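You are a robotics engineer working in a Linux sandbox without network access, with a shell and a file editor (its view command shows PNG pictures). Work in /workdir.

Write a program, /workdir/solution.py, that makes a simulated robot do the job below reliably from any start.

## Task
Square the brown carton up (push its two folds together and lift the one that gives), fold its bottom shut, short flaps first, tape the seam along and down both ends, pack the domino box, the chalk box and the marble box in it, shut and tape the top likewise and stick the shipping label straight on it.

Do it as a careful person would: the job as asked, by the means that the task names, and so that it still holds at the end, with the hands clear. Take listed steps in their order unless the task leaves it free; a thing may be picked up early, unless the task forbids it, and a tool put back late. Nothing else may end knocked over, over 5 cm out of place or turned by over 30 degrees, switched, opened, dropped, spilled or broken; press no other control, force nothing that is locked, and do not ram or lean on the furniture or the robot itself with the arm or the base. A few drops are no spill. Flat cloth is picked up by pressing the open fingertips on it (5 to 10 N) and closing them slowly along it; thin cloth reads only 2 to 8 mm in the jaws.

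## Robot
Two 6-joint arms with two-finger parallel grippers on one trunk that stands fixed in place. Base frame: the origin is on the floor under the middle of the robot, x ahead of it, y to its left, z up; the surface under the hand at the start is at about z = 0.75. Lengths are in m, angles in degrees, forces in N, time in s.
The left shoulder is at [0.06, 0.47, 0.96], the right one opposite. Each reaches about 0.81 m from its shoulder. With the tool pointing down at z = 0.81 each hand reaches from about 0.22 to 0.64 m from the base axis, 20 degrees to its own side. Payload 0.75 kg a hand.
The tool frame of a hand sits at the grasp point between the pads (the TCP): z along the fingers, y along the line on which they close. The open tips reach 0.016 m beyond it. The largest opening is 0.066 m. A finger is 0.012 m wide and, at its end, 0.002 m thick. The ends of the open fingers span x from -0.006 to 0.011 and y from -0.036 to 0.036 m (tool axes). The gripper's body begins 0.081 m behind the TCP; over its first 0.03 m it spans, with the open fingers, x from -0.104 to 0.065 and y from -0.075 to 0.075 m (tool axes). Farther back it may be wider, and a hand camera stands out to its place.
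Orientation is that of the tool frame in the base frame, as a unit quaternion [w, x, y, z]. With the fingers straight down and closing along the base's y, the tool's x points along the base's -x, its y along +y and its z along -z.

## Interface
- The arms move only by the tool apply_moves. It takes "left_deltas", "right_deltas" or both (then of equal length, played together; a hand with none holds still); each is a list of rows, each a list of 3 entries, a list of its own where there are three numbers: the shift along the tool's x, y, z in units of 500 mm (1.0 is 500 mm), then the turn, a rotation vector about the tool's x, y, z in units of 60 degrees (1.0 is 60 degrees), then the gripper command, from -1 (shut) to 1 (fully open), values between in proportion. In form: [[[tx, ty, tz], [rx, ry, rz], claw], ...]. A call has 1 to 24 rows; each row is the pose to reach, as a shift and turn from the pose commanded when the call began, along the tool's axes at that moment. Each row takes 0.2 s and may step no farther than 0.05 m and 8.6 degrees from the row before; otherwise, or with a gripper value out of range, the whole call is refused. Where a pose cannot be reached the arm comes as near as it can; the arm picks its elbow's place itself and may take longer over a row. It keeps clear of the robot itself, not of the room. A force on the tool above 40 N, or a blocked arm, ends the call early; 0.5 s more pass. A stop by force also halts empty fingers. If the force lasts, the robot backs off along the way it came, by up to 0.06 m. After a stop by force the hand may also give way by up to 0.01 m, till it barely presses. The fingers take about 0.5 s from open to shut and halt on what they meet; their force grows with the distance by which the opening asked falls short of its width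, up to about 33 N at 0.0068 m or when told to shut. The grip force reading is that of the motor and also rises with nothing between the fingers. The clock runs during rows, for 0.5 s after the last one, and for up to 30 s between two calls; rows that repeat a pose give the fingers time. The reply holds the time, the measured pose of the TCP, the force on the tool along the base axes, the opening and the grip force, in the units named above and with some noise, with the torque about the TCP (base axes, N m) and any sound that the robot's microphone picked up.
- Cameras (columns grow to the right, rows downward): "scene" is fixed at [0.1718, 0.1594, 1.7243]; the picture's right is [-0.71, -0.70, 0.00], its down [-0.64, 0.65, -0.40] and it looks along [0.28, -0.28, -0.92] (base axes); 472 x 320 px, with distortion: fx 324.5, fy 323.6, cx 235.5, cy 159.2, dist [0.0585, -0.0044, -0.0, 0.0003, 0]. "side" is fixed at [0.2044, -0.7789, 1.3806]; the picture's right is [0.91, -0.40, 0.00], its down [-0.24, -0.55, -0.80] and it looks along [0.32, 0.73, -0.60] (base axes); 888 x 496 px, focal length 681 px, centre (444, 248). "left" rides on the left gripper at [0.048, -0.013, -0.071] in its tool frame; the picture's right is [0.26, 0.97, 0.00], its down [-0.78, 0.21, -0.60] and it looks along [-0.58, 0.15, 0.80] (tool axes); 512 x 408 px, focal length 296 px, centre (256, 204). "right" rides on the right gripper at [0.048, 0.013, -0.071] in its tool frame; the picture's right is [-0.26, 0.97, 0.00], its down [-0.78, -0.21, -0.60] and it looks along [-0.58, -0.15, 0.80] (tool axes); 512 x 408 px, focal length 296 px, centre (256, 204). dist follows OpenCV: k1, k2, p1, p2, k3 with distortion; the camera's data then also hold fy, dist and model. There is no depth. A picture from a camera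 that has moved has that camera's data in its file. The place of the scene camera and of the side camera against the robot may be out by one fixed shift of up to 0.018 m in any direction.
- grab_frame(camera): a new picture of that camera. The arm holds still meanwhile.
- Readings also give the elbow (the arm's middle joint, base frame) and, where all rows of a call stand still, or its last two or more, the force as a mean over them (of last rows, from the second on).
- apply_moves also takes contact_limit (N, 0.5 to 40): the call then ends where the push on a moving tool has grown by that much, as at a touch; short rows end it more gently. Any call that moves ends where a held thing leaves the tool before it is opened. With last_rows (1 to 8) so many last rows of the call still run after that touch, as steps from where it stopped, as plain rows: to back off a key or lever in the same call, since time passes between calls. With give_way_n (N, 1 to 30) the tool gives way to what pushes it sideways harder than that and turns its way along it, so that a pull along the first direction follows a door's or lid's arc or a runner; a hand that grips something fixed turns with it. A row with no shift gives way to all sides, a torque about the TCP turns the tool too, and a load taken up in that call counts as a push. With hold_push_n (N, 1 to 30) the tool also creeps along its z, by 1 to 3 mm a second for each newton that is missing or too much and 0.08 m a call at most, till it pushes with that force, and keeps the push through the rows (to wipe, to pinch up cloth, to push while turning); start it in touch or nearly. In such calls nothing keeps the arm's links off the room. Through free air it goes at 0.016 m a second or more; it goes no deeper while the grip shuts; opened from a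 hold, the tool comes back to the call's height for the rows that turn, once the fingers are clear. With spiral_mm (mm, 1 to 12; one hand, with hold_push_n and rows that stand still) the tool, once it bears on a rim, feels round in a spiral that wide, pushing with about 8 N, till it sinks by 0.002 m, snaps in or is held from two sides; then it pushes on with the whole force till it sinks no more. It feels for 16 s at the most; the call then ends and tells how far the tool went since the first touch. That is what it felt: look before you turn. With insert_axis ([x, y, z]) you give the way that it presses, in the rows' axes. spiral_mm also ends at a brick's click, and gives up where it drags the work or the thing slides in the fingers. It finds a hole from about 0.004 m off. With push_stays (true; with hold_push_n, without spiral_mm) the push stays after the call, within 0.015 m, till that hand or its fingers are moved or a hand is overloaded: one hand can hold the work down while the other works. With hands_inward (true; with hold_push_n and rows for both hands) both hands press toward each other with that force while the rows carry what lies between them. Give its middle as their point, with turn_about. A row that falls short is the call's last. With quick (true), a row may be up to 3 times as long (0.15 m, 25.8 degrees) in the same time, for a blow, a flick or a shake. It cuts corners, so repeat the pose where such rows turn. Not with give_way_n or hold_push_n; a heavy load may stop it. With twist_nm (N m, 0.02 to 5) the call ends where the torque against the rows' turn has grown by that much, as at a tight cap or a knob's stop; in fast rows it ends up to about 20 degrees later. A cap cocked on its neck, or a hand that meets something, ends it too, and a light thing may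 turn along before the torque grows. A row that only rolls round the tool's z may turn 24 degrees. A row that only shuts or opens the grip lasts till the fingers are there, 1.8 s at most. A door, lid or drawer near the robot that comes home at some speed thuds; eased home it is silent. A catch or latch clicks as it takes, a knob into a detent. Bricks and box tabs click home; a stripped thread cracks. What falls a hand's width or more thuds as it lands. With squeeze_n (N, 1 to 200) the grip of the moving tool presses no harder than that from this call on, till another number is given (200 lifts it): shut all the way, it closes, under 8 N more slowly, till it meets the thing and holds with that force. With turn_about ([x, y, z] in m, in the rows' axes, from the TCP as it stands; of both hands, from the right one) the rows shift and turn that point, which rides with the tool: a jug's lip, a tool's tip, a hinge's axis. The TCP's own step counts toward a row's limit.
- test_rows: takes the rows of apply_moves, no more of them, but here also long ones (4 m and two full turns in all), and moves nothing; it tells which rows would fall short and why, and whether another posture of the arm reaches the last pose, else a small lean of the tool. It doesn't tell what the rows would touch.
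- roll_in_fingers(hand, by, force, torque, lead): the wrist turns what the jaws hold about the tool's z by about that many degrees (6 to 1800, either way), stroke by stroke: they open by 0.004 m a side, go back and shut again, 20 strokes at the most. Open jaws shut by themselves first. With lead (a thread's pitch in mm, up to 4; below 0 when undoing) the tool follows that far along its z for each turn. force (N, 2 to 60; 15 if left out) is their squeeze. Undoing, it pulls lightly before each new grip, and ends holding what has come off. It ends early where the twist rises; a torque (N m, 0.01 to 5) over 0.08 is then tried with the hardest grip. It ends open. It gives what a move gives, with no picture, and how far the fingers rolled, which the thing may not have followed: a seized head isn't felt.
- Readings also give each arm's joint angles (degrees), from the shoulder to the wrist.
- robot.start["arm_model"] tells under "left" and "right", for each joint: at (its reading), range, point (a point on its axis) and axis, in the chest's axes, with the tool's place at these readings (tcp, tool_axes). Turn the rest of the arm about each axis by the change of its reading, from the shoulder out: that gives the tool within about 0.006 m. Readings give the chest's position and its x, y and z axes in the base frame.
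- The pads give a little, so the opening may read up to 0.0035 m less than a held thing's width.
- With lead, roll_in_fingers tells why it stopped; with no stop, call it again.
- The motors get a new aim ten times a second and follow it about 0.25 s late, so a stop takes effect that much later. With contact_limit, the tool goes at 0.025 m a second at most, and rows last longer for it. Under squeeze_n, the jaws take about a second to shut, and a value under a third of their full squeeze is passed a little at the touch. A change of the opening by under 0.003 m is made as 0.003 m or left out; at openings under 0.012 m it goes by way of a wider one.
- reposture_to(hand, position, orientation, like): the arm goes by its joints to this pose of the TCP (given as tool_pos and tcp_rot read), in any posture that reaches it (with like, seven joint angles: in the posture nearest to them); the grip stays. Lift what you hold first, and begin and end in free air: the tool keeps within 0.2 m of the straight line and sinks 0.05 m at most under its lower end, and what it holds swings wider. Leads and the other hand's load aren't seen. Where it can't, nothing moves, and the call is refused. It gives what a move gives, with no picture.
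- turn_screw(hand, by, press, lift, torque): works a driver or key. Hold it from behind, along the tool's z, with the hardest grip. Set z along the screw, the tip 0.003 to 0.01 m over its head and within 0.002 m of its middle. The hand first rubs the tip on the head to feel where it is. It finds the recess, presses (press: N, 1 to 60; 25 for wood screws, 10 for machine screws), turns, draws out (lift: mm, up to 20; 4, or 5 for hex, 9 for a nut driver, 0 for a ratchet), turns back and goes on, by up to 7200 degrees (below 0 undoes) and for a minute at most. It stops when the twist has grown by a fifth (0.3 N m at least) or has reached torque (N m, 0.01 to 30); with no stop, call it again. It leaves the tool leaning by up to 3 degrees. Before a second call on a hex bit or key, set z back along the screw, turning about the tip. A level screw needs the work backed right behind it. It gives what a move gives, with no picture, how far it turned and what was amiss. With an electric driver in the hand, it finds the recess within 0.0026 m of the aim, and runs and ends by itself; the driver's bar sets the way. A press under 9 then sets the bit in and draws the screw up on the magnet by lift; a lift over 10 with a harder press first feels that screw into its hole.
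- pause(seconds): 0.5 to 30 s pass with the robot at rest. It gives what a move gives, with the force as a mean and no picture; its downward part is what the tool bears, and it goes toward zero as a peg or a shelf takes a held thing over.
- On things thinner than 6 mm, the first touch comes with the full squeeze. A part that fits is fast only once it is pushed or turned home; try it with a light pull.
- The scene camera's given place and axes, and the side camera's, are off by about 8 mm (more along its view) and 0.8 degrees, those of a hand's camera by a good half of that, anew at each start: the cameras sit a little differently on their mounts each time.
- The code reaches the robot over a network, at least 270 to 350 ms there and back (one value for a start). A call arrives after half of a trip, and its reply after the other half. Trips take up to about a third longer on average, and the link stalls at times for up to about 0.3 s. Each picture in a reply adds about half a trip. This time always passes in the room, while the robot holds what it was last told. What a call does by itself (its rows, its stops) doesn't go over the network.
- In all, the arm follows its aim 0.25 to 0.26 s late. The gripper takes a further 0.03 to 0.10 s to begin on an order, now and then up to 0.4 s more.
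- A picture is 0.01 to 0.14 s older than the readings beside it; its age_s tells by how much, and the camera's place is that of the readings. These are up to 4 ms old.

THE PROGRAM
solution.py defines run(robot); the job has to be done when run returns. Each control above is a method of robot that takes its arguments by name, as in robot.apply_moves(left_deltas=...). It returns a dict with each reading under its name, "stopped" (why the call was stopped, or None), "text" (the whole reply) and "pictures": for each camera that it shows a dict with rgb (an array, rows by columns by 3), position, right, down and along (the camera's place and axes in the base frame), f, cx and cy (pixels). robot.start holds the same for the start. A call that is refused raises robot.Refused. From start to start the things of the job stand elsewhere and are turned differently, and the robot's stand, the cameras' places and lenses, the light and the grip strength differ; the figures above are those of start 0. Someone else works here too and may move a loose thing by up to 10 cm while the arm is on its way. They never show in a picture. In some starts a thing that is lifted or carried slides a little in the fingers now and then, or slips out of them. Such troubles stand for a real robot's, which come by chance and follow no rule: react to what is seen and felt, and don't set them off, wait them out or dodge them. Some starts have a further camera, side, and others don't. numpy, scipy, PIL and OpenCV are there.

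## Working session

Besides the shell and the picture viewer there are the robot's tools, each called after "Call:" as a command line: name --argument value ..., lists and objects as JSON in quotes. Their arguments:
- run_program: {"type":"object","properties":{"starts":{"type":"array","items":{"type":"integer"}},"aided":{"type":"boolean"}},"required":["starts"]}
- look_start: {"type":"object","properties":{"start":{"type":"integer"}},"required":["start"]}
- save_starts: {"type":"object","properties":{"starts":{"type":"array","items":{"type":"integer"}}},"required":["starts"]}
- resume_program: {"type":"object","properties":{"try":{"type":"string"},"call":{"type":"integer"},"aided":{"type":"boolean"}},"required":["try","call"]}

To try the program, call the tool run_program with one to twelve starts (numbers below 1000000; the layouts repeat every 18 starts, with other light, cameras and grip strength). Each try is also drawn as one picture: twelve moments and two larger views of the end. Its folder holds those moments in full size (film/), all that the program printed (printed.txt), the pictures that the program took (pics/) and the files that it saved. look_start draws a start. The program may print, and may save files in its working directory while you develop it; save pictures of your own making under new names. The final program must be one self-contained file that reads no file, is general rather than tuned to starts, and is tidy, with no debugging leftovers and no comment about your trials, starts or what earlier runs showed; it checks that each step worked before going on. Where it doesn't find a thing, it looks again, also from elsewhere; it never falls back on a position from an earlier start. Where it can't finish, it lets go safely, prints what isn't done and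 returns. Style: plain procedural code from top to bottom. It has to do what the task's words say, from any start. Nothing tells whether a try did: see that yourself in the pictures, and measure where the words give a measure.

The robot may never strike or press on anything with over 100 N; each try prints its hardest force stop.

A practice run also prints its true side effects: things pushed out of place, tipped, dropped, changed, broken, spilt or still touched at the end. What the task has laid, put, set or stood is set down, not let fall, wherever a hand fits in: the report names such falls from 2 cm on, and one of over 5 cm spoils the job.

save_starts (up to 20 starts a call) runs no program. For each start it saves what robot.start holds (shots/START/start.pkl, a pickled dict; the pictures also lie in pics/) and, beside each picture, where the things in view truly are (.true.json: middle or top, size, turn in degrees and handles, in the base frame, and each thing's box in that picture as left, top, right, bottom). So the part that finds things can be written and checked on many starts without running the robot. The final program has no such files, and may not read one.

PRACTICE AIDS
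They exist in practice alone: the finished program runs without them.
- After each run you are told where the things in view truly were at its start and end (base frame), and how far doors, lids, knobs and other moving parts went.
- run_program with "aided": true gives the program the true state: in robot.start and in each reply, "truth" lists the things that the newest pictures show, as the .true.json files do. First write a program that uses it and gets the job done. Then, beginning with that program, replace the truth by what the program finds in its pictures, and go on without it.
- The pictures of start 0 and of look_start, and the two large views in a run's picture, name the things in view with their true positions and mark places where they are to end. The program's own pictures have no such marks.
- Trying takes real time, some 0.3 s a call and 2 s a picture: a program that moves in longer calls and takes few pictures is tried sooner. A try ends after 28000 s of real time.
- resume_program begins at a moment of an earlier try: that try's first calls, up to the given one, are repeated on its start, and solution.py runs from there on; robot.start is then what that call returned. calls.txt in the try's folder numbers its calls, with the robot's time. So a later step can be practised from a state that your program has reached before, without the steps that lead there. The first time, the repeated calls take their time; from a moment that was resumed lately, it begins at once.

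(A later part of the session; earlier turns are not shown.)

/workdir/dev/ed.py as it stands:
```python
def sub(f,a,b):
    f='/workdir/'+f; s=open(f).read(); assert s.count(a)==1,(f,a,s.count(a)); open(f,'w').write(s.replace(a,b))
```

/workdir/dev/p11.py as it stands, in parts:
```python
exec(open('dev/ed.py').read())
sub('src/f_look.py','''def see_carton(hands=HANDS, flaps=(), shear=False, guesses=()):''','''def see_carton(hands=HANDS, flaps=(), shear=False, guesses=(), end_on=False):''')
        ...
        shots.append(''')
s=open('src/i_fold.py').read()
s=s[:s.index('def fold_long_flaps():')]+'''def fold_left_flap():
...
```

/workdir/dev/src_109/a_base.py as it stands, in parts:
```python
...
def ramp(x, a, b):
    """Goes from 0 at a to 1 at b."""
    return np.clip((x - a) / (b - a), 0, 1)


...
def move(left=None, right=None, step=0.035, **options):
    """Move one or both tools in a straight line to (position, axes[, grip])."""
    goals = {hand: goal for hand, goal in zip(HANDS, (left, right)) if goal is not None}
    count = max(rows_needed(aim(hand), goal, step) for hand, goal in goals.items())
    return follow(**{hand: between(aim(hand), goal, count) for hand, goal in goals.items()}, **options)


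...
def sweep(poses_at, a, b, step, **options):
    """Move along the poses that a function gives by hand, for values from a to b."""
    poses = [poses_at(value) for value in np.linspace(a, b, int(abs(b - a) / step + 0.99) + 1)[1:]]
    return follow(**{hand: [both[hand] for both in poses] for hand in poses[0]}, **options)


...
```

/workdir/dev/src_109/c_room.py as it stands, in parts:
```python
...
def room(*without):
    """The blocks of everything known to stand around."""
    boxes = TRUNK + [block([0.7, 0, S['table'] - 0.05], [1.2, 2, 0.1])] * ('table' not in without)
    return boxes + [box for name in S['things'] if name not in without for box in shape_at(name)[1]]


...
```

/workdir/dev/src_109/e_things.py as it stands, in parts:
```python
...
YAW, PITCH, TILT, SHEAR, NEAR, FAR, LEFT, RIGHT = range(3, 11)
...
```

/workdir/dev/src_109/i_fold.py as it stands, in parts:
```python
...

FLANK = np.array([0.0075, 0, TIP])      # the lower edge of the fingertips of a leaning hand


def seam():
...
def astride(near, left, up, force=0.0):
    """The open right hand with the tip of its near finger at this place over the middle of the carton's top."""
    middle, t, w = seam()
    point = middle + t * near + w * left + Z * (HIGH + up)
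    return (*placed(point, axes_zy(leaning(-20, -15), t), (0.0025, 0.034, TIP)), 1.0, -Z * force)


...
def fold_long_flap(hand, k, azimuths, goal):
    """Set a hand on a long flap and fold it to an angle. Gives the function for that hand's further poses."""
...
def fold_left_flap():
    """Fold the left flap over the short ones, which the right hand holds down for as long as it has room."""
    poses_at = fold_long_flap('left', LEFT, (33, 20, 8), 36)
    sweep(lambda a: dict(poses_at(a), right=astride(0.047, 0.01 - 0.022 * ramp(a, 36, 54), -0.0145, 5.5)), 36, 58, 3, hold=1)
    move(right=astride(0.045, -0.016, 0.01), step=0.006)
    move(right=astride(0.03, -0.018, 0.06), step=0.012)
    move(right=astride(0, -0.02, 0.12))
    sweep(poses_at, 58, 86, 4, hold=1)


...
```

```bash
cd /workdir; cat > /tmp/ed1.py <<'EOF'
exec(open('dev/ed.py').read())
sub('src/i_fold.py','''    """Fold the left flap over the short ones, which the right hand holds down for as long as it has room."""
    poses_at = fold_long_flap('left', LEFT, (33, 20, 8), 36)
    sweep(lambda a: dict(poses_at(a), right=astride(0.047, 0.01 - 0.022 * ramp(a, 36, 54), -0.0145, 5.5)), 36, 58, 3, hold=1)
    move(right=astride(0.045, -0.016, 0.01), step=0.006)
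    move(right=astride(0.03, -0.018, 0.06), step=0.012)
    move(right=astride(0, -0.02, 0.12))
    sweep(poses_at, 58, 86, 4, hold=1)
''','''    """Fold the left flap over the short ones, which the right hand holds down for as long as it has room."""
    poses_at = fold_long_flap('left', LEFT, (33, 20, 8), HALF_SHUT)
    move(right=astride(0.045, 0, 0.01), step=0.006)
    move(right=astride(0.03, -0.006, 0.06), step=0.012)
    move(right=astride(0, -0.02, 0.12))
    sweep(poses_at, HALF_SHUT, 86, 4, hold=1)
''')
sub('src/i_fold.py','''of a leaning hand
''','''of a leaning hand
HALF_SHUT = 45                          # the angle from which a long flap keeps the short ones down
''')
EOF
python /tmp/ed1.py; cat src/f_look.py; cat src/y_job.py src/z_run.py; cat dev/full.py | head -60
```

```text
# ---------------------------------------------------------------- looking

def look(hand, points, far=0.3, lean=30, side=None):
    """A picture of points from about `far`, `lean` degrees from straight above them, if given toward `side`."""
    other, boxes, middle = body(OTHER[hand], joints(OTHER[hand])), room(), points.mean(0)
    mount_p, mount_R = S[hand]['mount']
    options = []
    for slant in range(0, 81, 16):
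        for azimuth in range(0, 360 if slant else 1, 30):
            way = heading(azimuth) * sind(slant) + Z * cosd(slant)
            sight = np.linspace(middle + way * 0.1, middle + way * far, 8)
            price = ((slant - lean) / 30) ** 2 + (0 if side is None else 2 * (1 - heading(azimuth) @ side))
            price += 3 * (apart((sight, np.zeros(8)), other) < 0.05) + 3 * (clearance((sight, 0), boxes) < 0.01)
            for roll, scale in product(range(0, 360, 30), (1, 0.8)):
                view = dict(S[hand]['view'], p=middle + way * far * scale, R=axes_zy(-way, heading(roll)) @ turn(X * -9))
                target = (*placed(view['p'], view['R'] @ mount_R.T, mount_p), 1.0)
                q = inverse(hand, *target[:2], near=S[hand]['aim'], margin=8)
                if q is not None and apart(body(hand, q, 1.0), other) > 0.05:
                    missed = 1 - sample(view['free'], project(view, points)).mean()
                    options.append((price + 6 * missed + 2 * (1 - scale) + 0.1 * effort(q, S[hand]['aim']), target))
    _, way = choose(hand, options, lambda target: [target], boxes, 0.04)
    travel(hand, way[0], 1.0)
    return still_picture(hand)


def points_of(name):
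    return shape_at(name)[0][:, 0]


def still_picture(hand):
    """A picture once the arm has come to rest."""
    call('pause', seconds=0.5)
    return picture(hand)


def nearer_hand(points):
    return 'left' if points[:, 1].mean() > -0.05 else 'right'


def find(name, shots=()):
    """Look for a box, the label or the gun: where it was last seen, wherever pictures hint at it, and all over the table."""
    def closer(x):
        points = model_of(name)(x)[0][:, 0]
        views = [look(nearer_hand(points), points, 0.33, 10), look(nearer_hand(points), points, 0.28, 25)]
        shots.extend(views)
        return locate(name, views)

    side, shots, tried = 1 - 2 * (name == 'gun'), list(shots), []
    if name in S['things']:
        shots.append(look(nearer_hand(points_of(name)), points_of(name), 0.33, 10))
    for sign, (x, y) in product((side, -side), ((0.45, 0.35), (0.42, 0.08), (0.6, 0.12), (0.3, 0.3), (0.45, 0.6), (0.6, 0.35))):
        hint, strength, _ = likeliest(name, shots)
        if strength > 1.2 and all(norm(hint[:2] - other[:2]) > 0.02 for other in tried):
            tried.append(hint)
            if closer(hint):
                return
        points = np.array([[x, sign * y, S['table'] + 0.04]])
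        shots.append(look(nearer_hand(points), points, 0.33, 10))
    raise Failed(f'the {name} was not found')


def find_large(name, shots, guess, yaws, steps, bare=0.0):
    """Find the flat carton or the stand by their edges, with more pictures if need be."""
    model = model_of(name)
    for hand in (*HANDS, None):
        places = edge_places(best_shots(shots, model(guess), 5), name, guess, yaws, 0.18, 5, bare)
        x, strength, total = best_fit(name, shots, places, steps)
        if strength > 0.8 and total > 150:
            S['things'][name] = x
            return
        if hand:
            shots = shots + [look(hand, model(guess)[0][::4, 0], 0.4)]
    raise Failed(f'the {name} was not found')


def survey():
    """Calibrate the arms and find all things of the job, and the bare part of the table."""
    shots = calibrate()
    S['table'] += float(np.median([S['things'][name][2] - BOARD - S['table'] for name in TOPS if locate(name, shots)] or [0]))
    find_large('stand', shots, np.array([0.7, -0.15, S['table'], 0]), (-8, 0, 8), [0.001, 0.001, 0, 0.4])
    bare = (colour_map(shots, WOOD, S['table']) > 0.4) & (CELLS[..., 0] > S['things']['stand'][0] - TABLE_BEFORE_STAND)
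    S['bare'] = cv2.distanceTransform(cv2.morphologyEx(bare.astype(np.uint8), cv2.MORPH_CLOSE, np.ones((3, 3))), cv2.DIST_L2, 3) * CELL
    find_large('carton', shots, np.r_[0.42, -0.18, S['table'] + 0.006, 90, 0, 90, 2, np.zeros(8)], range(48, 136, 6),
               [0.001, 0.001, 0, 0.3] + [0] * 11, 0.085)
    for name in TOPS:
        if name not in S['things']:
            find(name, shots)


def flap_angle(shots, x, k, angles):
    """The angle at which one flap of the carton agrees best with the pictures; in doubt the expected one."""
    steps, scores = [slopes(shot, 1.6, True) for shot in shots], []
    for angle in angles:
        blocks = moved((np.zeros(3), carton_blocks(np.r_[x[:k], angle, x[k + 1:]])), x[:3], carton_axes(x))[1]
        shape = block_edges(blocks[k - NEAR + 4]), blocks
        found = [edge_strength(shot, step, project(shot, shape[0][in_sight(shot, shape)])) for shot, step in zip(shots, steps)]
        scores.append(sum((strength - 0.6 * seen).sum() for strength, seen in found))
    return angles[int(np.argmax(scores - 14 * ramp(np.abs(angles - x[k]), 3, 24)))]


def see_carton(hands=HANDS, flaps=(), shear=False, guesses=(), end_on=False):
    """Look at the carton and correct its place, the angles of the given flaps and, if asked, that of its walls."""
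    model, x = model_of('carton'), S['things']['carton']
    points, hands = points_of('carton')[::6], [hand for hand in hands if idle(hand)]
    steps = np.r_[0.001, 0.001, 0.0004, 0.4, 0, 0, 0.6 * shear, [1.0 * (k in flaps) for k in range(NEAR, NEAR + 8)]]
    shots = [look(hand, points, 0.4, 32, unit([-0.3, -SIDE[hand], 0])) for hand in hands]
    if end_on or x[TILT] > 45:
        shots.append(look(hands[-1], points, 0.36, 60, -X))
    for side, reach in ((-X, 0.12), (None, 0.2), (None, 0.2), (-X, 0.2)):
        places = [x, *guesses] + [place for guess in (x, *guesses) for place in edge_places(
            shots, 'carton', guess, guess[YAW] + np.arange(-150 * reach, 151 * reach, 6), reach, 3 if guess is x else 1)]
        found = best_fit('carton', shots, places, steps)[0]
        for k in flaps:
            found[k] = flap_angle(shots, found, k, np.arange(-72, 70, 3))
        found, strength, total = refine(shots, model, found, steps, others_than('carton'), (1.6, 1.2, 0.9))
        if strength > 0.9 and total > 100:
            S['things']['carton'] = found
            return shots
        shots.append(look(hands[len(shots) % len(hands)], points, 0.42, 10 * len(shots), side))
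    raise Failed('the carton was not seen where it should be')


def still_there(name, hands):
    """Check from where the hands are that a thing has not moved, and correct its place. If it has, find it anew."""
    x, shots = S['things'][name], [still_picture(hand) for hand in hands]
    steps = np.r_[0.001, 0.001, 0, 0.4, np.zeros(len(x) - 4)]
    found, strength, _ = best_fit(name, shots, [x], steps)
    rival = best_fit(name, shots, edge_places(shots, name, x, x[YAW] + np.arange(-12, 13, 6), 0.1, 3), steps)[1]
    near = norm(found[:2] - x[:2]) < 0.008 and abs(found[YAW] - x[YAW]) < 5
    if near and strength > max(0.5 if name == 'carton' else 1.6, 0.85 * rival):
        S['things'][name] = found
        return True
    if name == 'carton':
        see_carton()
    else:
        find(name)
    return False


def approach(hand, options, poses_of):
    """Take a hand to the first pose of the option that suits its arm best; the earlier ones are preferred."""
    option, way = choose(hand, [(0.15 * k, option) for k, option in enumerate(options)], poses_of, room('carton'))
    travel(hand, way[0], poses_of(option)[0][2])
    return option


def reach_for(name, hand, options, poses_of):
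    """Take a hand to the first pose of the best (cost, option) pair that `options` gives, with the thing in its place."""
    doubt = True
    for tries in range(4):
        before = S['things'][name]
        option, way = choose(hand, options(), poses_of, room(name))
        make_room(hand, way)
        travel(hand, way[0], poses_of(option)[0][2])
        if not doubt or tries == 3 or still_there(name, HANDS if name == 'carton' else [hand]):
            return option
        doubt = norm(S['things'][name][:2] - before[:2]) > 0.006


# ---------------------------------------------------------------- the job

def close_bottom():
    stand_on_flaps()
    close_end()


def fill():
    turn_over(pack_spot())
    flare_flaps()
    pack()


def close_top():
    stand_carton(upright(True), 0)
    close_end()


STEPS = (('finding the things', survey), ('squaring the carton up', square_up), ('shutting and taping the bottom', close_bottom),
         ('packing the boxes', fill), ('shutting and taping the top', close_top), ('sticking the label on', stick_label))


def let_go(hand):
    """Set down what a hand still holds, and take the hand clear."""
    if S[hand]['load'] is not None:
        p, R = pose(hand)
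        shift(hand, Z * (S['table'] - (p + S[hand]['load'] @ R.T)[:, 2].min()), step=0.01, contact_limit=8)
        set_grip(hand, claw(gap(hand) + 0.012), hold=3)
        empty(hand)
    if pose(hand)[0][2] < S['table'] + 0.23:
        lift_off(hand, Z * 0.06)
    park(hand)


def run(robot):
    begin(robot)
    for k, (_, step) in enumerate(STEPS):
        try:
            step()
        except Exception as trouble:
            print(f'Not done: {"; ".join(name for name, _ in STEPS[k:])}. Reason: {trouble}.')
            break
    else:
        print('The carton is packed, taped and labelled.')
    for hand in HANDS:
        try:
            let_go(hand)
        except Exception as trouble:
            print(f'The {hand} hand stays where it is: {trouble}.')

def logged(name,text=lambda r,*a:''):
    f=globals()[name]
    def g(*a,**k):
        r=f(*a,**k)
        try: t=text(r,*a)
        except Exception as e: t=repr(e)
        if t is not None: open('log.txt','a').write('%d %s %s\n'%(DBG['n'],name,t))
        return r
    globals()[name]=g
def cstate(*a): return '%s %s %s'%(np.round(S['things']['carton'][:3]*1000).astype(int),np.round(S['things']['carton'][3:11]).astype(int),ctext())
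def marked(name):
    def t(*a):
        k=DBG.setdefault('count',{}); k[name]=k.get(name,0)+1
        if 'DRY' not in globals(): mark('%s%d'%(name,k[name]))
        return cstate()
    logged(name,t)
def lab(*a):
    l=DBG['now'].get('shipping label'); m,t,w=seam(); c=ctruth()
    if c: m=c[0]+c[1]@A(-.075*cosd(c[2]),0,.075*sind(c[2])+.0015)
    return l and (np.round(A(t,w,Z)@(l['centre']-m)*1000),l['yaw'],l['tilt'],l['foot_top_z'],ctext()[:30])
for n in 'survey square_up stand_on_flaps fold_short_flaps fold_right_flap take_gun put_gun_back close_end turn_over pack stand_carton'.split(): marked(n)
logged('see_gun',lambda *a:'%s piv %.1f %s'%(np.round(S['right']['point']*1000,1),np.degrees(np.arcsin(S['right']['held'][1][2,0])),gtext()))
logged('start_tape',lambda r:'%s %s'%(r,gtext())); logged('tape_shown',lambda r,*a:np.round(r*100).astype(int).tolist() if np.isfinite(r).all() else np.round(r,2))
logged('taped',lambda r:r); logged('open_carton',cstate); logged('folds_give',lambda r,x,plan,most:(r,plan[1],most)); logged('overbend',cstate); logged('see_label',lambda r,*a:(r,lab()))
logged('still_there',lambda r,*a:None if r else a[0]); logged('set_box',lambda r,*a:a[:2])
def stages(first=0):
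    for name,step in STEPS[first:]:
        globals()[step.__name__]()
    for h in HANDS: park(h)
    print('DONE')
logged('push_clear',lambda r,n:(S['things'][n],DBG['now'].get(n,{}).get('centre')))
logged('slide_flat',lambda r,g:'%s %s'%(np.round(g[:4],3),cstate()))
logged('roll_tape',lambda r,a,b,p:'%s %s %s %s'%(np.round(A(*b[:2])*1000),r is not None and round(norm(r),1),S['heard'],gtext()))
logged('see_roller',lambda r:'%s %s'%(np.round(S['roller'],3),gtext()))
```

```bash
cd /workdir; cat src/g_square.py; cat src/k_pack.py
```

```text
# ---------------------------------------------------------------- squaring the carton up

CORNER = {'left': np.array([-0.003, 0, TIP]), 'right': np.array([0.008, 0, TIP])}      # the tips' edges that face each other
# Lean and slant at which the left tip stands on the table with its foremost corner between the carton's layers.
STANCES = ((16, 0), (17, 12), (18, 24), (20, 36))
GRASPS = [(16 * abs(aside) + 0.02 * slant, (aside, lean, slant)) for lean, slant in STANCES for aside in (0, 0.02, -0.02, 0.035)]


def work_spot():
    """Where the carton is worked on: clear of the robot's base, and on the table in front of the stand."""
    return np.array([max(0.395, S['things']['stand'][0] - 0.335), -0.16, S['table']])


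def lying(foot, yaw, angle):
    """The place of the carton that lies on the long wall whose middle is at `foot`."""
    middle = foot - heading(yaw) * WIDE * cosd(angle) + Z * (CARD + WIDE * sind(angle))
    return np.r_[middle, yaw, 0, 90, angle, np.zeros(8)]


def foot_of(x):
    return np.r_[(x[:3] + heading(x[YAW]) * WIDE * cosd(x[SHEAR]))[:2], S['table']]


def on_fold(hand, foot, yaw, angle, grasp, out=0.0, up=0.0, force=0.0, rock=0.0):
    """A hand's pose on its fold of the lying carton. The left one presses along the table, the right one toward it.

    At first the left tip stands on the table and meets the fold between its layers, while the right one leans over it."""
    u, (aside, lean, slant) = heading(yaw), grasp
    foot = foot - np.cross(u, Z) * aside
    if hand == 'left':
        lean += rock + (47 - lean) * ramp(angle, 45, 84)
        R = turn(u * -slant * ramp(angle, 84, 45)) @ axes_zx(-Z * cosd(lean) - u * sind(lean), u)
        point = foot + u * (LONG + out + 0.002 * ramp(angle, 40, 70)) + Z * (0.0026 + 0.003 * ramp(angle, 24, 34) + 0.005 * ramp(angle, 45, 84) + up)
        return (*placed(point, R, CORNER[hand]), -1.0, -u * force - Z * 4 * ramp(angle, 30, 20) * (up == 0))
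    part, wall = ramp(angle, 30, 70), Z * sind(angle) - u * cosd(angle)
    lean = 8 + 20 * part
    point = foot - u * (LONG + out + 0.009 * part) + wall * 2 * WIDE + Z * (0.001 * part - 0.001 + up)
    push = force * unit(u * LONG - wall * WIDE) - wall * force * ramp(angle, 60, 82) * ramp(angle, 160, 100)
    return (*placed(point, axes_zx(-u * sind(lean) - Z * cosd(lean), u), CORNER[hand]), claw(0.03), push)


def opening(x, angle, plan, **how):
    """Both hands' poses while the carton opens and is steered to the plan's goal, where it lies across the table."""
    goal, grasp = plan
    part = ramp(angle, max(x[SHEAR], 30), 80)
    yaw = x[YAW] + part * (90 - x[YAW])
    fold = (1 - part) * (foot_of(x) + heading(x[YAW]) * (LONG + 0.005)) + part * (goal + Y * LONG)
    return {hand: on_fold(hand, fold - heading(yaw) * LONG, yaw, angle, grasp, **how) for hand in HANDS}


def ready(x, plan, up):
    """Both hands' poses beside the folds."""
    return dict(left=opening(x, x[SHEAR], plan, up=up)['left'], right=opening(x, x[SHEAR], plan, up=up - 0.002, out=0.019)['right'])


def come_to_folds(plans, poses_of):
    """Set both hands beside the folds. Gives that one of some (cost, plan) pairs whose further poses suit the arms best."""
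    for tries in range(4):
        x, boxes, best = S['things']['carton'], room('carton', 'table'), (np.inf, None, None)
        for price, plan in sorted(plans(x), key=lambda pair: pair[0]):
            if price < best[0]:
                poses = [ready(x, plan, 0.07), ready(x, plan, 0), *poses_of(x, plan)]
                rated = {hand: rate(hand, [both[hand] for both in poses if hand in both], boxes, 0.012) for hand in HANDS}
                best = min(best, (price + rated['left'][0] + rated['right'][0], plan, rated), key=lambda entry: entry[0])
        _, plan, rated = best
        check(plan, 'the hands cannot get at the folds of the carton')
        for hand in HANDS:
            travel(hand, rated[hand][1][0], ready(x, plan, 0)[hand][2])
        if tries == 3 or still_there('carton', HANDS):
            break
    move(**ready(S['things']['carton'], plan, 0.012), step=0.02)
    move(**ready(S['things']['carton'], plan, 0), step=0.003, hold=1)
    return plan


def leave_folds(yaw):
    """Ease the push of both hands and take them outward and up, from wherever they stand."""
    for far, up, step in ((0.003, 0.001, 0.001), (0.01, 0.005, 0.005), (0.008, 0.06, 0.03)):
        move(**{hand: shifted(aim(hand), Z * up - SIDE[hand] * heading(yaw) * far) for hand in HANDS}, step=step)


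def flat_spot(bother):
    """The place for the flat carton at which the left hand gets best at its fold, if it is worth the bother of sliding."""
    def cost(place):
        ends = place[:3] + np.array(list(product((-0.185, 0.185), (0, 0.12), [0]))) @ about_z(place[YAW]).T
        stance = min(price + rate('left', [on_fold('left', foot_of(place), place[YAW], 2, grasp, rock=rock) for rock in (-3, 6)], boxes)[0]
                     for price, grasp in GRASPS)
        return stance + 5 * ramp(bare_round(ends).min(), 0.025, 0) ** 2 + (place is not x) * (bother + 6 * norm(place[:2] - x[:2]))

    x, boxes = S['things']['carton'], room('carton', 'table')
    return min([x] + [np.r_[work_spot()[0] + far, x[1] + aside, x[2], 90, x[PITCH:]]
                      for far in (-0.025, 0, 0.025) for aside in np.arange(-0.05, 0.031, 0.01)], key=cost)


def slide_flat(goal):
    """Hold the flat carton lightly by its folds and slide it to the goal."""
    plans = [(price + lean / 30, (goal[:3], (aside, lean, slant))) for price, (aside, _, slant) in GRASPS for lean in (0, 6, 12, 20)]
    plan = come_to_folds(lambda x: plans, lambda x, plan: [ready(goal, plan, 0)])
    x = S['things']['carton']
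    move(**opening(x, 2.6, plan, force=1), step=0.003, hold=1)
    up = max(pose('left')[0][2] - aim('left')[0][2], 0) + 0.0005
    move(**opening(x, 4, plan, force=7, up=up), step=0.003, hold=1)
    sweep(lambda part: opening(x + (goal - x) * part, 4, plan, force=7, up=up), 0, 1, 0.06, hold=1)
    S['things']['carton'] = np.r_[goal[:3] + Y * 0.006, goal[YAW:]]
    leave_folds(90)


def fold_distance(angle):
    return 2 * norm(X * LONG + heading(angle) * WIDE)


def tip_distance():
    left, right = (pose(hand)[0] + pose(hand)[1] @ CORNER[hand] for hand in HANDS)
    return norm(left - right)


def folds_give(x, plan, most):
    """Push the folds together, tip the left fingers over and lift the right fold. Whether the walls then part."""
    def spare(angle, force, rock, step):
        moved = move(**opening(x, angle, plan, force=force, rock=rock), step=step, hold=1)
        return tip_distance() - fold_distance(angle) if moved else np.nan

    if not all(-0.005 < spare(angle, force, 0, 0.003) < 0.016 for angle, force in ((2.6, 1), (4, 6), (6, 10), (7, 14), (8, 17))):
        return False
    first = spare(8, most, most - 13, 0.004) - 0.0015
    return all(-0.009 < spare(angle, force, rock, 0.003) - first < 0.0035 for angle, force, rock in ((15, 16, 4), (22, 14, 2), (28, 14, 0)))


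def at_wall(foot, yaw, angle, aside, lean=50, out=0.002):
    """The left hand as a stop that keeps the lying carton from sliding, so high that the left wall can lean over it."""
    u = heading(yaw)
    point = foot + u * (LONG + CARD / sind(angle) + out) - np.cross(u, Z) * aside + (Z * sind(angle) - u * cosd(angle)) * 0.062
    return (*placed(point + Z * 0.002, axes_zx(-Z * cosd(lean) - u * sind(lean), u), CORNER['left']), -1.0)


def leave_wall(yaw):
    back = shifted(aim('left'), -aim('left')[1][:, 2] * 0.045)
    follow(left=between(aim('left'), back, 4) + between(back, shifted(back, heading(yaw) * 0.04 + Z * 0.13), 4))


def open_carton(tries):
    """Push the folds together, lift the right one and take it on past square."""
    def plans(x):
        for far, aside in product((0, -0.03), (0, 0.025, -0.025, 0.05, -0.05)):
            goal = np.array([work_spot()[0] + 0.025 + far, (x[1] + work_spot()[1]) / 2 + aside, S['table']])
            bent = model_of('carton')(lying(goal, 90, 135))[0].mean(1)
            crowded = 6 * ramp(clearance((bent, 0), room('carton', 'table')), 0.03, -0.01) ** 2 + 8 * np.hypot(far, aside)
            yield from ((crowded + price, (goal, grasp)) for price, grasp in GRASPS)

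    def poses_of(x, plan):
        return [opening(x, x[SHEAR], plan, rock=6), *(opening(x, angle, plan) for angle in (30, 45, 60, 72, 84)),
                dict(left=at_wall(plan[0], 90, 108, plan[1][0]), right=opening(x, 122, plan)['right'])]

    def bent(angle, force=7.5, **how):
        return dict(right=on_fold('right', plan[0], 90, angle, plan[1], force=force, **how))

    spot = flat_spot(-0.8 if tries == 1 else 0.8)
    if spot is not S['things']['carton'] and spot[SHEAR] < 10:
        slide_flat(spot)
    plan = come_to_folds(plans, poses_of)
    x = S['things']['carton']
    if x[SHEAR] > 10:
        move(**opening(x, x[SHEAR], plan, force=3), step=0.003, hold=1)
    elif not folds_give(x, plan, min(20 + tries, 23)):
        return leave_folds(x[YAW])
    if not sweep(lambda angle: opening(x, angle, plan, force=14 - 8 * ramp(angle, 35, 80)), max(28, x[SHEAR]), 84, 3, hold=1):
        return leave_folds(x[YAW])
    S['things']['carton'] = lying(plan[0], 90, 72)
    shift('left', Y * 0.002 + Z * 0.012, step=0.004)
    move(left=at_wall(plan[0], 90, 84, plan[1][0]), step=0.008, hold=1)
    sweep(lambda angle: dict(bent(angle), left=at_wall(plan[0], 90, angle, plan[1][0])), 84, 108, 3, hold=1)
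    leave_wall(90)
    sweep(bent, 108, 122, 3, hold=1)
    call('pause', seconds=4)
    sweep(lambda a: bent(a, 6 * ramp(a, 75, 122), up=0.012 * ramp(a, 110, 80), out=0.012 * ramp(a, 95, 65)), 122, 60, 5)
    shift('right', Z * 0.07)


def on_top_fold(x, angle, sense, force=0.0, out=0.0, up=0.0):
    """The right hand astride the upper fold of the lying carton: one tip on its top, the other on its right wall."""
    u, high = heading(x[YAW]), 2 * WIDE * sind(angle) + CARD - 0.0125
    point = foot_of(x) - u * (LONG + CARD / sind(angle) + high * cosd(angle) / sind(angle) + out) + Z * (CARD + high + up)
    push = force * (u * 0.3 * ramp(angle, x[SHEAR], 100) * ramp(angle, 135, 105) - Z * np.interp(angle, (70, 92), (0.4, 1)))
    return (*placed(point, axes_zy(u * sind(18) - Z * cosd(18), u * sense), (0.0025, -0.02 * sense, TIP)), claw(0.04), push)


def overbend(goal):
    """Bend the walls on past square and hold them there, so that they spring back to square."""
    def poses_of(sense):
        x = S['things']['carton']
        return [on_top_fold(x, x[SHEAR], sense, 0, 0.012, 0.06)] + [on_top_fold(x, angle, sense) for angle in (x[SHEAR], 110, goal)]

    def stop(angle, stance, out=0.004):
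        return at_wall(foot_of(x), x[YAW], angle, *stance, out)

    def bent(angle):
        return on_top_fold(x, angle, sense, 8 * ramp(angle, x[SHEAR] - 6, x[SHEAR] + 10))

    sense = reach_for('carton', 'right', lambda: [(0, 1), (0, -1)], poses_of)
    x = S['things']['carton']
    stance = approach('left', [(aside, lean) for lean in (50, 60, 70) for aside in (0, -0.02, 0.02, 0.036)], lambda stance: [
        shifted(stop(x[SHEAR], stance, 0.02), Z * 0.05), stop(x[SHEAR], stance), stop(106, stance)])
    move(left=stop(x[SHEAR], stance, 0.012), right=on_top_fold(x, x[SHEAR], sense, 0, 0.012, 0.008), step=0.02)
    move(left=stop(x[SHEAR], stance), right=on_top_fold(x, x[SHEAR], sense, 0, 0.006), step=0.004)
    bending = sweep(lambda angle: dict(left=stop(angle, stance), right=bent(angle)), x[SHEAR], 106, 3.5, hold=1)
    leave_wall(x[YAW])
    if bending and sweep(lambda angle: dict(right=bent(angle)), 106, goal, 3.5, hold=1):
        call('pause', seconds=8)
        sweep(lambda angle: dict(right=on_top_fold(x, angle, sense, 6 * ramp(angle, goal - 35, goal), 0.008 * ramp(angle, 105, 90),
                                                   0.006 * ramp(angle, 115, 95))), goal, 88, 4)
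        S['things']['carton'] = lying(foot_of(x), x[YAW], 90)
    shift('right', Z * 0.06)


def square_up():
    goal = 138
    for tries in range(9):
        if S['things']['carton'][SHEAR] < 55:
            open_carton(tries)
        else:
            overbend(goal)
            goal += 3
        x = S['things']['carton']
        see_carton(shear=True, guesses=[lying(foot_of(x), x[YAW], angle) for angle in (2, 20, 38, 56, 74, 92)])
        x = S['things']['carton']
        if x[SHEAR] > 84:
            return
        S['things']['carton'] = lying(foot_of(x), x[YAW], x[SHEAR] if x[SHEAR] > 8 else 2)
    raise Failed('the carton does not come square')


# ---------------------------------------------------------------- packing

STOWED = {          # how far toward the carton's near end each box goes, on to which height, and how the hand may lean
    'domino box': (0.032, 0.007, (0, 8)), 'chalk box': (0.035, 0.041, (0, 8)), 'marble box': (-0.0735, 0.007, (22, 27, 32))}


def pack_spot():
    """The carton's place for packing: far to the right, which leaves table that both hands reach."""
    x = upright(True)
    side = x[:3] + np.outer((-0.06, 0, 0.06), X) - Y * (WIDE + 0.01)
    x[1] -= max([far for far in np.arange(0, 0.101, 0.01) if bare_round(side - Y * far).min() > 0.012] or [0])
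    x[YAW] = 0
    return x


def flare_flaps():
    """Bend both long flaps outward at once, so that a hand gets down between them."""
    def flaring(hand, angle, option):
        k = LEFT if hand == 'left' else RIGHT
        return on_edge(k, angle, 0.055, *option, (outward(k) * 2 - Z * 4) * ramp(angle, 5, -22))

    chosen = {hand: approach(hand, list(product((20, 35, 5), (48, 56, 64))), lambda option: [
        shifted(flaring(hand, 8, option), Z * 0.045), flaring(hand, 0, option), flaring(hand, -62, option)]) for hand in HANDS}

    def poses_at(angle, up=0.0):
        return {hand: shifted(flaring(hand, angle, chosen[hand]), Z * up) if up else flaring(hand, angle, chosen[hand]) for hand in HANDS}

    move(**poses_at(8, 0.005), step=0.012)
    sweep(poses_at, 5, -62, 4, hold=1)
    sweep(lambda angle: poses_at(angle, 0.002), -62, -25, 6)
    move(**poses_at(-25, 0.05))
    note_flaps(left=-28, right=-28)
    see_carton(flaps=(LEFT, RIGHT))


def grasps(name, leans):
    """Ways to hold a box by its sides: the tool's pose in the box's axes, which may be turned to look alike."""
    return [(*placed(Z * (ITEMS[name][2] - 0.014), axes_zx(X * sind(lean) - Z * cosd(lean), X * sense), (0.002, 0, TIP)), more)
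            for lean, sense, more in product(leans, (-1, 1), range(0, 360, TOPS[name][4]))]


def holding(place, grasp, grip=-1.0, up=0.0):
    """A hand's pose on a box at this place."""
    return place[:3] + about_z(place[YAW]) @ grasp[0] + Z * up, about_z(place[YAW]) @ grasp[1], grip


def box_poses(name, x, grasp, way):
    """A hand's poses from over a box at x down to it, and with it through the places of a way."""
    x, grip = x + [0, 0, 0, grasp[2]], claw(ITEMS[name][1])
    lifted, over = holding(x, grasp, grip, way[0][2] - x[2]), holding(way[0], grasp, grip)
    return [holding(x, grasp, 1.0, 0.07), holding(x, grasp, 1.0), lifted, *between(lifted, over, 3)] + [
        holding(place, grasp, grip) for place in way[1:]]


def stowing(name):
    """The places of a box on its way down into the carton."""
    (near, floor, _), (middle, t, _) = STOWED[name], seam()
    return [np.r_[(middle + t * near * part)[:2], middle[2] - HIGH - 0.002 + up, yaw_of(-t)]
            for part, up in ((0.6, 0.195), (0.6, 0.08), (1, 0.07), (1, floor - 0.001))]


def stowing_cost(name, x):
    """What speaks against the right hand packing a box that lies at x."""
    boxes = room(name)
    return min(rate('right', box_poses(name, x, grasp, stowing(name))[:4], boxes)[0] for grasp in grasps(name, STOWED[name][2][:1]))


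def push_clear(name):
    """Push a box out from where no hand can grip it, with the shut fingertips behind it."""
    def poses_of(option):
        (quarter, far, lean, slant, turned), x, size = option, S['things'][name], ITEMS[name]
        out = heading(x[YAW] + 90 * quarter)
        p, R = placed(x[:3] + Z * (size[2] - 0.014) - out * (size[quarter % 2] / 2 + 0.017),
                      turn(out * slant) @ axes_zy(-out * sind(lean) - Z * cosd(lean), about_z(turned) @ out), (0.0025, 0, TIP))
        return [(p + Z * 0.06, R, -1.0), (p, R, -1.0), (p + out * (far + 0.008), R, -1.0)]

    def options():
        x, boxes = S['things'][name], room(name, 'table')
        for quarter, far in product(range(4), (0.03, 0.055, 0.08, 0.12)):
            way = np.linspace(x, x + np.r_[heading(x[YAW] + 90 * quarter) * far, 0], 5)
            free = [clearance((model_of(name)(place)[0][:, 0], 0), boxes) for place in way]
            if way[-1, 0] > S['things']['stand'][0] - TABLE_BEFORE_STAND + 0.02 and min(free) > min(free[0], 0.008) - 0.002:
                cost = min(6, *(rate(hand, box_poses(name, way[-1], grasp, way[-1:])[:2], boxes)[0]
                                for hand in HANDS for grasp in grasps(name, (0, 14)))) + 3 * ramp(free[-1], 0.11, 0) + 15 * far
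                yield from ((cost + (how[0] + abs(how[1])) / 30, (quarter, far, *how))
                            for how in product((0, 12, 24), (0, 18, -18), range(0, 360, 90)))

    found, boxes = list(options()), room(name)
    hand = min(HANDS, key=lambda hand: min([cost + rate(hand, poses_of(option), boxes)[0] for cost, option in found] or [0]))
    _, behind, away = poses_of(reach_for(name, hand, options, poses_of))
    if move(**{hand: behind}, step=0.01, hold=1) and pose(hand)[0][2] < behind[0][2] + 0.007:
        move(**{hand: away}, step=0.008, hold=1)
        S['things'][name] = S['things'][name] + np.r_[away[0] - behind[0], 0]
    shift(hand, Z * 0.06 - unit(away[0] - behind[0]) * 0.01)
    find(name)


def pick_box(hand, name, leans, ways):
    """Grip a box and take it to the beginning of the best of some (cost, way) pairs. Gives grasp and way if it is held."""
    def poses_of(option):
        return box_poses(name, S['things'][name], *option)

    options = [(cost + lean / 200, (grasp, way)) for (cost, way), lean in product(ways, leans) for grasp in grasps(name, [lean])]
    before = S['things'][name]
    try:
        option = reach_for(name, hand, lambda: options, poses_of)
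    except Failed:
        return push_clear(name) if S['things'][name] is before else None
    above, at, lifted, *_ = poses_of(option)
    move(**{hand: shifted(at, Z * 0.03)})
    move(**{hand: at}, step=0.01, hold=1)
    if pose(hand)[0][2] < at[0][2] + 0.006:
        set_grip(hand, -1, hold=6, squeeze_n=12)
    if not -0.005 < gap(hand) - ITEMS[name][1] < 0.004:
        set_grip(hand, 1.0)
        move(**{hand: above})
        return None
    over = holding(option[1][0], option[0])
    poses = between(aim(hand), (*lifted[:2], -1.0), rows_needed(at, lifted, 0.02))
    if carry(hand, poses + between(poses[-1], over, rows_needed(lifted, over, 0.025))):
        S['things'][name] = option[1][0]
        S[hand]['load'] = (points_of(name) - over[0]) @ over[1]
        return option
    find(name)
    return None


def set_box(hand, name, grasp, way):
    """Lower a held box along a way, let go of it and come back."""
    move(**{hand: holding(way[0], grasp)}, step=0.02)
    for place in way[1:]:
        move(**{hand: holding(place, grasp)}, step=0.008 + 0.1 * (place[2] - way[-1][2]), hold=1)
    set_grip(hand, claw(ITEMS[name][1] + 0.011), hold=3)
    empty(hand)
    S['things'][name] = way[-1]
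    for place in way[-2::-1]:
        move(**{hand: holding(place, grasp, claw(ITEMS[name][1] + 0.011))}, step=0.02)


def hand_over(name):
    """Set a box down with the left hand on bare table where the right one can take it."""
    boxes, places = room(name, 'table'), []
    for x, y, yaw in product(np.arange(0.24, 0.49, 0.015), np.arange(-0.12, 0.09, 0.01), range(-90, 90, 15)):
        place = np.array([x, y, S['table'] - 0.001, yaw])
        points = model_of(name)(place)[0][:, 0]
        if bare_round(points).min() > 0.01 and clearance((points, 0), boxes) > 0.025:
            places.append(place)
    places = np.random.default_rng(0).permutation(places)[:200]
    ways = [(stowing_cost(name, place), [place + [0, 0, LABEL[2] + 0.04, 0], place]) for place in places]
    option = pick_box('left', name, (0, 14, 28), [way for way in ways if way[0] < 2][:50])
    if option:
        set_box('left', name, *option)


def stow(name):
    """Set a box into the carton with the right hand, and see where it has come to lie."""
    option = pick_box('right', name, STOWED[name][2], [(0, stowing(name))])
    if option:
        before = S['things']['carton']
        see_carton(['left'])
        if norm(S['things']['carton'][:2] - before[:2]) < 0.008:
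            S['things']['carton'] = before
        set_box('right', name, option[0], stowing(name))
        still_there('carton', ['right'])
        still_there(name, ['right'])


def in_carton(name):
    middle, t, w = seam()
    off = S['things'][name][:3] - middle
    return abs(off @ t) < LONG and abs(off @ w) < WIDE and off[2] < 0


def pack():
    for name in ITEMS:
        for _ in range(9):
            if in_carton(name):
                break
            if stowing_cost(name, S['things'][name]) < 3:
                stow(name)
            else:
                hand_over(name)
        check(in_carton(name), f'the {name} is not in the carton')
    for name in ITEMS:
        del S['things'][name]
```

```bash
cd /workdir; cat src/c_room.py; cat src/e_things.py
```

```text
# ---------------------------------------------------------------- room to move

def block(centre, size, R=np.eye(3)):
    return np.array(centre, float), R, np.array(size, float) / 2


def outline(low, high, spacing=0.022):
    """Points along the edges of a box."""
    lines = [np.linspace(a, b, int(abs(b - a) / spacing) + 2) for a, b in zip(low, high)]
    grid = np.stack(np.meshgrid(*lines, indexing='ij'), -1).reshape(-1, 3)
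    return grid[((grid == np.array(low)) | (grid == np.array(high))).sum(1) >= 2]


TRUNK = [block([-0.08, 0, 0.798], [0.52, 1.4, 0.08]), block([0, 0, 1.3], [0.08, 0.08, 1.0]),
         *(block(shoulder(hand) - Z * 0.06, [0.17, 0.17, 0.17]) for hand in HANDS)]
HOUSING = np.vstack([outline([-0.017, -0.075, -0.097], [0.017, 0.075, -0.078]),
                     outline([0.02, -0.03, -0.092], [0.068, 0.03, -0.068]),
                     outline([-0.104, -0.026, -0.14], [-0.035, 0.026, -0.09]),
                     outline([-0.035, -0.028, -0.24], [0.028, 0.028, -0.1], 0.035)])
FINGER = np.array([[x, y, z] for z, xs, ys in ((0.016, (-0.003, 0.008), (0.002,)), (-0.003, (-0.01, 0.013), (0, 0.01)),
                                               (-0.022, (-0.018, 0.019), (0, 0.018)), (-0.04, (-0.025, 0.025), (0.005, 0.025)),
                                               (-0.06, (-0.025, 0.025), (0.005, 0.03))) for x in xs for y in ys])
FINGER_ROOT = np.array([[-0.03, 0.0, -0.085], [-0.03, 0.05, -0.085], [0.02, 0.04, -0.05]])
PARKED = {'left': np.array([25.0, -25, 125, 0, 75, 20]), 'right': np.array([25.0, -25, 125, 0, 75, 20])}


def gripper_points(width):
    finger = FINGER + [0, width / 2, 0]
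    return np.vstack([finger, finger * [1, -1, 1], HOUSING])


def body(hand, q, grip=None):
    """Points on a hand, its forearm and what it holds, with a radius for each."""
    elbow, wrist, p, R = links(hand, q)
    points = gripper_points(gap(hand) if grip is None else (grip + 1) * 0.033)
    points = p + (points if S[hand]['load'] is None else np.vstack([points, S[hand]['load']])) @ R.T
    return np.vstack([points, np.linspace(wrist, elbow, 9)]), np.r_[np.zeros(len(points)), np.full(9, 0.045)]


def room(*without):
    """The blocks of everything known to stand around."""
    boxes = TRUNK + [block([0.7, 0, S['table'] - 0.05], [1.2, 2, 0.1])] * ('table' not in without)
    return boxes + [box for name in S['things'] if name not in without for box in shape_at(name)[1]]


def clearance(solid, boxes):
    """The smallest distance of a body from the blocks; below zero where it is in one."""
    centres, axes, halves = map(np.array, zip(*boxes))
    d = np.abs((solid[0] - centres[:, None]) @ axes) - halves[:, None]
    return float((np.linalg.norm(np.maximum(d, 0), axis=-1) + np.minimum(d.max(-1), 0) - solid[1]).min())


def apart(a, b):
    return float((cdist(a[0], b[0]) - a[1][:, None] - b[1]).min())


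def joint_way(hand, poses, first):
    """Joint angles along the poses, beginning in the posture nearest to `first`; None where there is no such way."""
    way, q = [], first
    for target in poses:
        q = inverse(hand, target[0], target[1], near=q, margin=4)
        if q is None or (way and np.abs(q - way[-1]).max() > 110):
            return None
        way.append(q)
    return np.array(way)


def ease(way):
    """Degrees that a way keeps from the joints' ends and from a straight wrist or elbow."""
    return float(min((way - LIMITS[:, 0]).min(), (LIMITS[:, 1] - way).min(), np.abs(way[:, 4]).min() - 12,
                     way[:, 2].min() - 25))


def postures(hand, poses):
    """The ways along the poses with the wrist bent either way."""
    ways = {bend: joint_way(hand, poses, np.array([0, 0, 0, 0, 900 * bend, 0])) for bend in (1, -1)}
    return [way for bend, way in ways.items() if way is not None and (bend * way[:, 4] > 12).all()]


def effort(a, b):
    """About the seconds that it takes from one set of joint angles to another."""
    return np.linalg.norm((a - b) * [1.4, 1.4, 1.2, 0.7, 0.9, 0.7], axis=-1) / 40


def rate(hand, poses, boxes, wanted=0.02):
    """The best posture for a list of poses: what speaks against it (infinite if it cannot be done), and its joint angles."""
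    best = np.inf, None
    for way in postures(hand, poses):
        free = min(clearance(body(hand, q, target[2] if len(target) > 2 else None), boxes) for q, target in zip(way, poses))
        cost = (4 * ramp(ease(way), 16, -8) ** 2 + 6 * max(0, 1 - free / wanted) ** 2 + 0.04 * effort(way[0], S[hand]['aim'])
                + 0.2 * (way[0, 4] * S[hand]['aim'][4] < 0))
        if free > 0 and cost < best[0]:
            best = cost, way
    return best


def choose(hand, options, poses_of, boxes, wanted=0.02):
    """Out of (cost, option) pairs the option whose poses suit the arm best, with its joint angles."""
    best = np.inf, None, None
    for price, option in sorted(options, key=lambda pair: pair[0]):
        if price < best[0]:
            cost, way = rate(hand, poses_of(option), boxes, wanted)
            best = min(best, (price + cost, option, way), key=lambda entry: entry[0])
    if best[2] is None:
        raise Failed(f'the {hand} arm has no room or no reach')
    return best[1:]


def route(hand, goal, grip, wanted=0.03):
    """Joint angles to pass on a free way to the goal; None if there is none. The wrist flips only by itself."""
    start, boxes, other = S[hand]['aim'], room(), body(OTHER[hand], joints(OTHER[hand]))

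    def free(q):
        solid = body(hand, q, grip)
        return min(clearance(solid, boxes), apart(solid, other) - 0.01)

    def passable(a, b):
        return all(free(q) > min(wanted, *(room_there + 0.05 * effort(q, end) for end, room_there in ends)) - 0.004
                   for q in np.linspace(a, b, int(effort(a, b) * 14) + 2))

    ends, nodes, flips = [(q, free(q)) for q in (start, goal)], [start, goal], []
    if start[4] * goal[4] > 0 and passable(start, goal):
        return [goal]
    for q in (start, goal):
        p, R = forward(hand, q)
        nodes += [inverse(hand, p + by * far, R, q, 6) for by in (Z, -R[:, 2], Z - R[:, 2]) for far in (0.05, 0.11)]
    nodes = nodes[:2] + [q for q in nodes[2:] if q is not None and abs(q[4]) > 16]
    random = np.random.default_rng(int(wanted * 1000))
    for k in range(500):
        q = start + (goal - start) * random.uniform() + random.normal([0, -15, 5, 0, 0, 0], 12 + k / 15)
        q = np.clip(q, LIMITS[:, 0] + 12, LIMITS[:, 1] - 12)
        q[4] = 18 if start[4] * goal[4] < 0 and k % 2 else q[4]
        if len(nodes) < 120 and abs(q[4]) >= 18 and q[2] > 35 and free(q) > wanted + 0.01:
            flips += [len(nodes)] if q[4] == 18 else []
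            nodes += [q, q * [1, 1, 1, 1, -1, 1]] if q[4] == 18 else [q]
    nodes = np.array(nodes)
    cost = np.where(nodes[:, None, 4] * nodes[:, 4] > 0, effort(nodes[:, None], nodes) + 0.3, 0)
    for k in flips:
        cost[k, k + 1] = cost[k + 1, k] = 1
    passed = set()
    for _ in range(600):
        before, path = dijkstra(cost, indices=0, return_predecessors=True)[1], [1]
        if before[1] < 0:
            return None
        while path[0]:
            path.insert(0, before[path[0]])
        for a, b in zip(path, path[1:]):
            if (a, b) not in passed and not passable(nodes[a], nodes[b]):
                cost[a, b] = cost[b, a] = 0
                break
            passed.add((a, b))
        else:
            return list(nodes[path[1:]])


def travel(hand, goal, grip=None):
    """Take an arm to the joint angles `goal`, clear of everything known. An idle other arm may have to give way."""
    other = OTHER[hand]
    for tries in range(4):
        if tries == 2:
            swing_joints(hand, route(hand, PARKED[hand], None) or [])
        way = route(hand, goal, grip)
        if way is None and idle(other):
            swing_joints(other, route(other, PARKED[other], None) or [])
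            way = route(hand, goal, grip)
        way = way or route(hand, goal, grip, 0.02) or route(hand, goal, grip, 0.012)
        check(way, f'the {hand} arm finds no free way')
        if swing_joints(hand, way, grip) and np.abs(joints(hand) - goal).max() < 12:
            return
        sync(hand)
    raise Failed(f'the {hand} arm is held up on its way')


def park(hand):
    travel(hand, PARKED[hand])


def make_room(hand, way):
    """Park the other arm if it stands idle near the way of this one."""
    other = body(OTHER[hand], joints(OTHER[hand]))
    if idle(OTHER[hand]) and min(apart(body(hand, q), other) for q in way) < 0.05:
        park(OTHER[hand])


# ---------------------------------------------------------------- the things of the job

BOARD = 0.006       # the thickness of the boards that things lie on
TABLE_BEFORE_STAND = 0.44       # how far the table reaches toward the robot from the leaflet's stand
WOOD, WOOD_TONE = 32, np.array([1.18, 1, 0.76])       # the hue of the table and of card, and their red, green and blue
ITEMS = {'domino box': (0.14, 0.05, 0.034), 'chalk box': (0.09, 0.054, 0.028), 'marble box': (0.055, 0.055, 0.045)}
LABEL = np.array([0.057, 0.038, 0.075])         # half its length, half its width, its height on the feeder
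ROLL, ROLLER, HANDLE = np.array([[0, 0, 0.029], [0.104, -0.06, 0.029], [-0.127, -0.0255, 0.029]])      # on the lying gun


def rectangle(x0, x1, y0, y1, z):
    return line_edges((x0, y0, z), (x1, y0, z), (x1, y1, z), (x0, y1, z), (x0, y0, z))


SHAPES = {name: shape_of([block(Z * size[2] / 2, size)]) for name, size in ITEMS.items()}
SHAPES['label'] = (np.concatenate([rectangle(-LABEL[0], LABEL[0], -LABEL[1], LABEL[1], LABEL[2]),
                                   rectangle(-0.024, 0.082, -0.057, 0.057, 0.073)[::2]]
                                  + [line_edges((x, y * 0.039, 0.074), (x, y * 0.049, 0.074))
                                     for x in (-0.0325, -0.025) for y in (1, -1)]),
                   [block([0.03, 0, 0.0365], [0.106, 0.116, 0.073]), block([-0.028, 0, 0.072], [0.058, 0.076, 0.002])])
SHAPES['gun'] = (np.concatenate([block_edges(block(HANDLE, [0.13, 0.0215, 0.027])), ring_edges(ROLL + Z * 0.023, 0.0545, 24),
                                 ring_edges(ROLL + Z * 0.023, 0.038, 20), ring_edges(ROLLER + Z * 0.023, 0.013, 8)]),
                 [block(HANDLE, [0.13, 0.0215, 0.027]), block(ROLLER - Z * 0.004, [0.026, 0.026, 0.05])]
                 + [block(ROLL - Z * 0.004, [0.1, 0.042, 0.05], about_z(a)) for a in (0, 45, 90, 135)])
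SHAPES['stand'] = shape_of([block(about_y(30) @ [0.002, 0, 0.1535], [0.004, 0.425, 0.307], about_y(30))])
TOPS = {        # hue, height, patches of that hue, the turn after which these look alike, and after which the thing does
    'domino box': (124, 0.034, [(0, 0, 0.14, 0.05)], 180, 180),
    'chalk box': (214, 0.028, [(0, 0, 0.09, 0.054)], 180, 180),
    'marble box': (272, 0.045, [(0, 0, 0.055, 0.055)], 90, 90),
    'label': (None, LABEL[2], [(0, 0, 0.114, 0.076)], 180, 360),
    'gun': (0, 0.047, [(0, 0, 0.068, 0.068), (*HANDLE[:2], 0.13, 0.024)], 360, 360)}

# A thing's place is (x, y, z, yaw). The carton's goes on: pitch, roll, the angle between its walls, and the
# angles of its flaps (near, far, left, right; upper end first), counted inward from straight.
YAW, PITCH, TILT, SHEAR, NEAR, FAR, LEFT, RIGHT = range(3, 11)
LONG, WIDE, HIGH, FLAP, CARD = 0.11, 0.075, 0.0505, 0.075, 0.0035        # the first three are halves


def carton_axes(x):
    return about_z(x[YAW]) @ about_y(x[PITCH]) @ turn(X * x[TILT])


def carton_blocks(x):
    """Four walls and eight flaps about the carton's middle, with x along the long walls and z along the folds."""
    side = heading(180 - x[SHEAR])
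    out = np.cross(side, Z)
    walls, flaps = [], []
    for end in (1, -1):
        for middle, normal, half, high in ((-X * LONG, -out, WIDE, HIGH - CARD), (X * LONG, out, WIDE, HIGH - CARD),
                                           (side * WIDE, Y, LONG, HIGH), (-side * WIDE, -Y, LONG, HIGH)):
            middle, along, angle = middle + normal * CARD / 2, np.cross(Z, normal), x[NEAR + len(flaps)]
            way = end * Z * cosd(angle) - normal * sind(angle)
            flaps.append(block(middle + end * Z * high + way * FLAP / 2, [CARD, 2 * half - 0.003, FLAP],
                               np.column_stack([np.cross(along, way), along, way])))
            walls.append(block(middle, [CARD, 2 * half, 2 * high], np.column_stack([normal, along, Z])))
    return walls[:4] + flaps


def model_of(name):
    """The function that gives a thing's shape from its place."""
    if name == 'carton':
        return lambda x: moved(shape_of(carton_blocks(x)), x[:3], carton_axes(x))
    return lambda x: moved(SHAPES[name], x[:3], about_z(x[YAW]))


def shape_at(name):
    return model_of(name)(S['things'][name])


def others_than(name):
    return [box for other in S['things'] if other != name for box in shape_at(other)[1]]


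def best_fit(name, shots, guesses, steps):
    """The fit with most edge strength from several guesses: place, mean strength, total strength."""
    model, others = model_of(name), others_than(name)
    fits = [refine(best_shots(shots, model(guess), 6), model, guess, steps, others, (3, 1.6)) for guess in guesses]
    if not fits:
        return None, 0, 0
    x = max(fits, key=lambda fit: fit[1] * fit[2])[0]
    return refine(best_shots(shots, model(x), 6), model, x, steps, others, (1.6, 1.2, 0.9))


def likeliest(name, shots):
    """The likeliest place of a box, the label or the gun in pictures, with its edges' mean and total strength."""
    hue, top, patches, alike, same = TOPS[name]
    z = S['things'][name][2] if name in S['things'] else S['table'] + BOARD
    model, guesses = model_of(name), [S['things'][name]] if name in S['things'] else []
    for x, y, yaw in colour_places(shots, hue, z + top, patches, range(0, alike, 10), 3):
        for guess in np.array([[x, y, z, yaw + more] for more in range(0, same, alike)]):
            guesses += edge_places(best_shots(shots, model(guess), 4), name, guess, guess[YAW] + np.arange(-24, 25, 4), 0.008, 2)
    return best_fit(name, shots, guesses, [0.001, 0.001, 0.0005, 0.8])


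def locate(name, shots):
    """True, with its place noted, if a box, the label or the gun shows clearly in the pictures."""
    x, strength, total = likeliest(name, shots)
    if strength > 1.9 and total > 30:
        S['things'][name] = x
        return True
    return False
```

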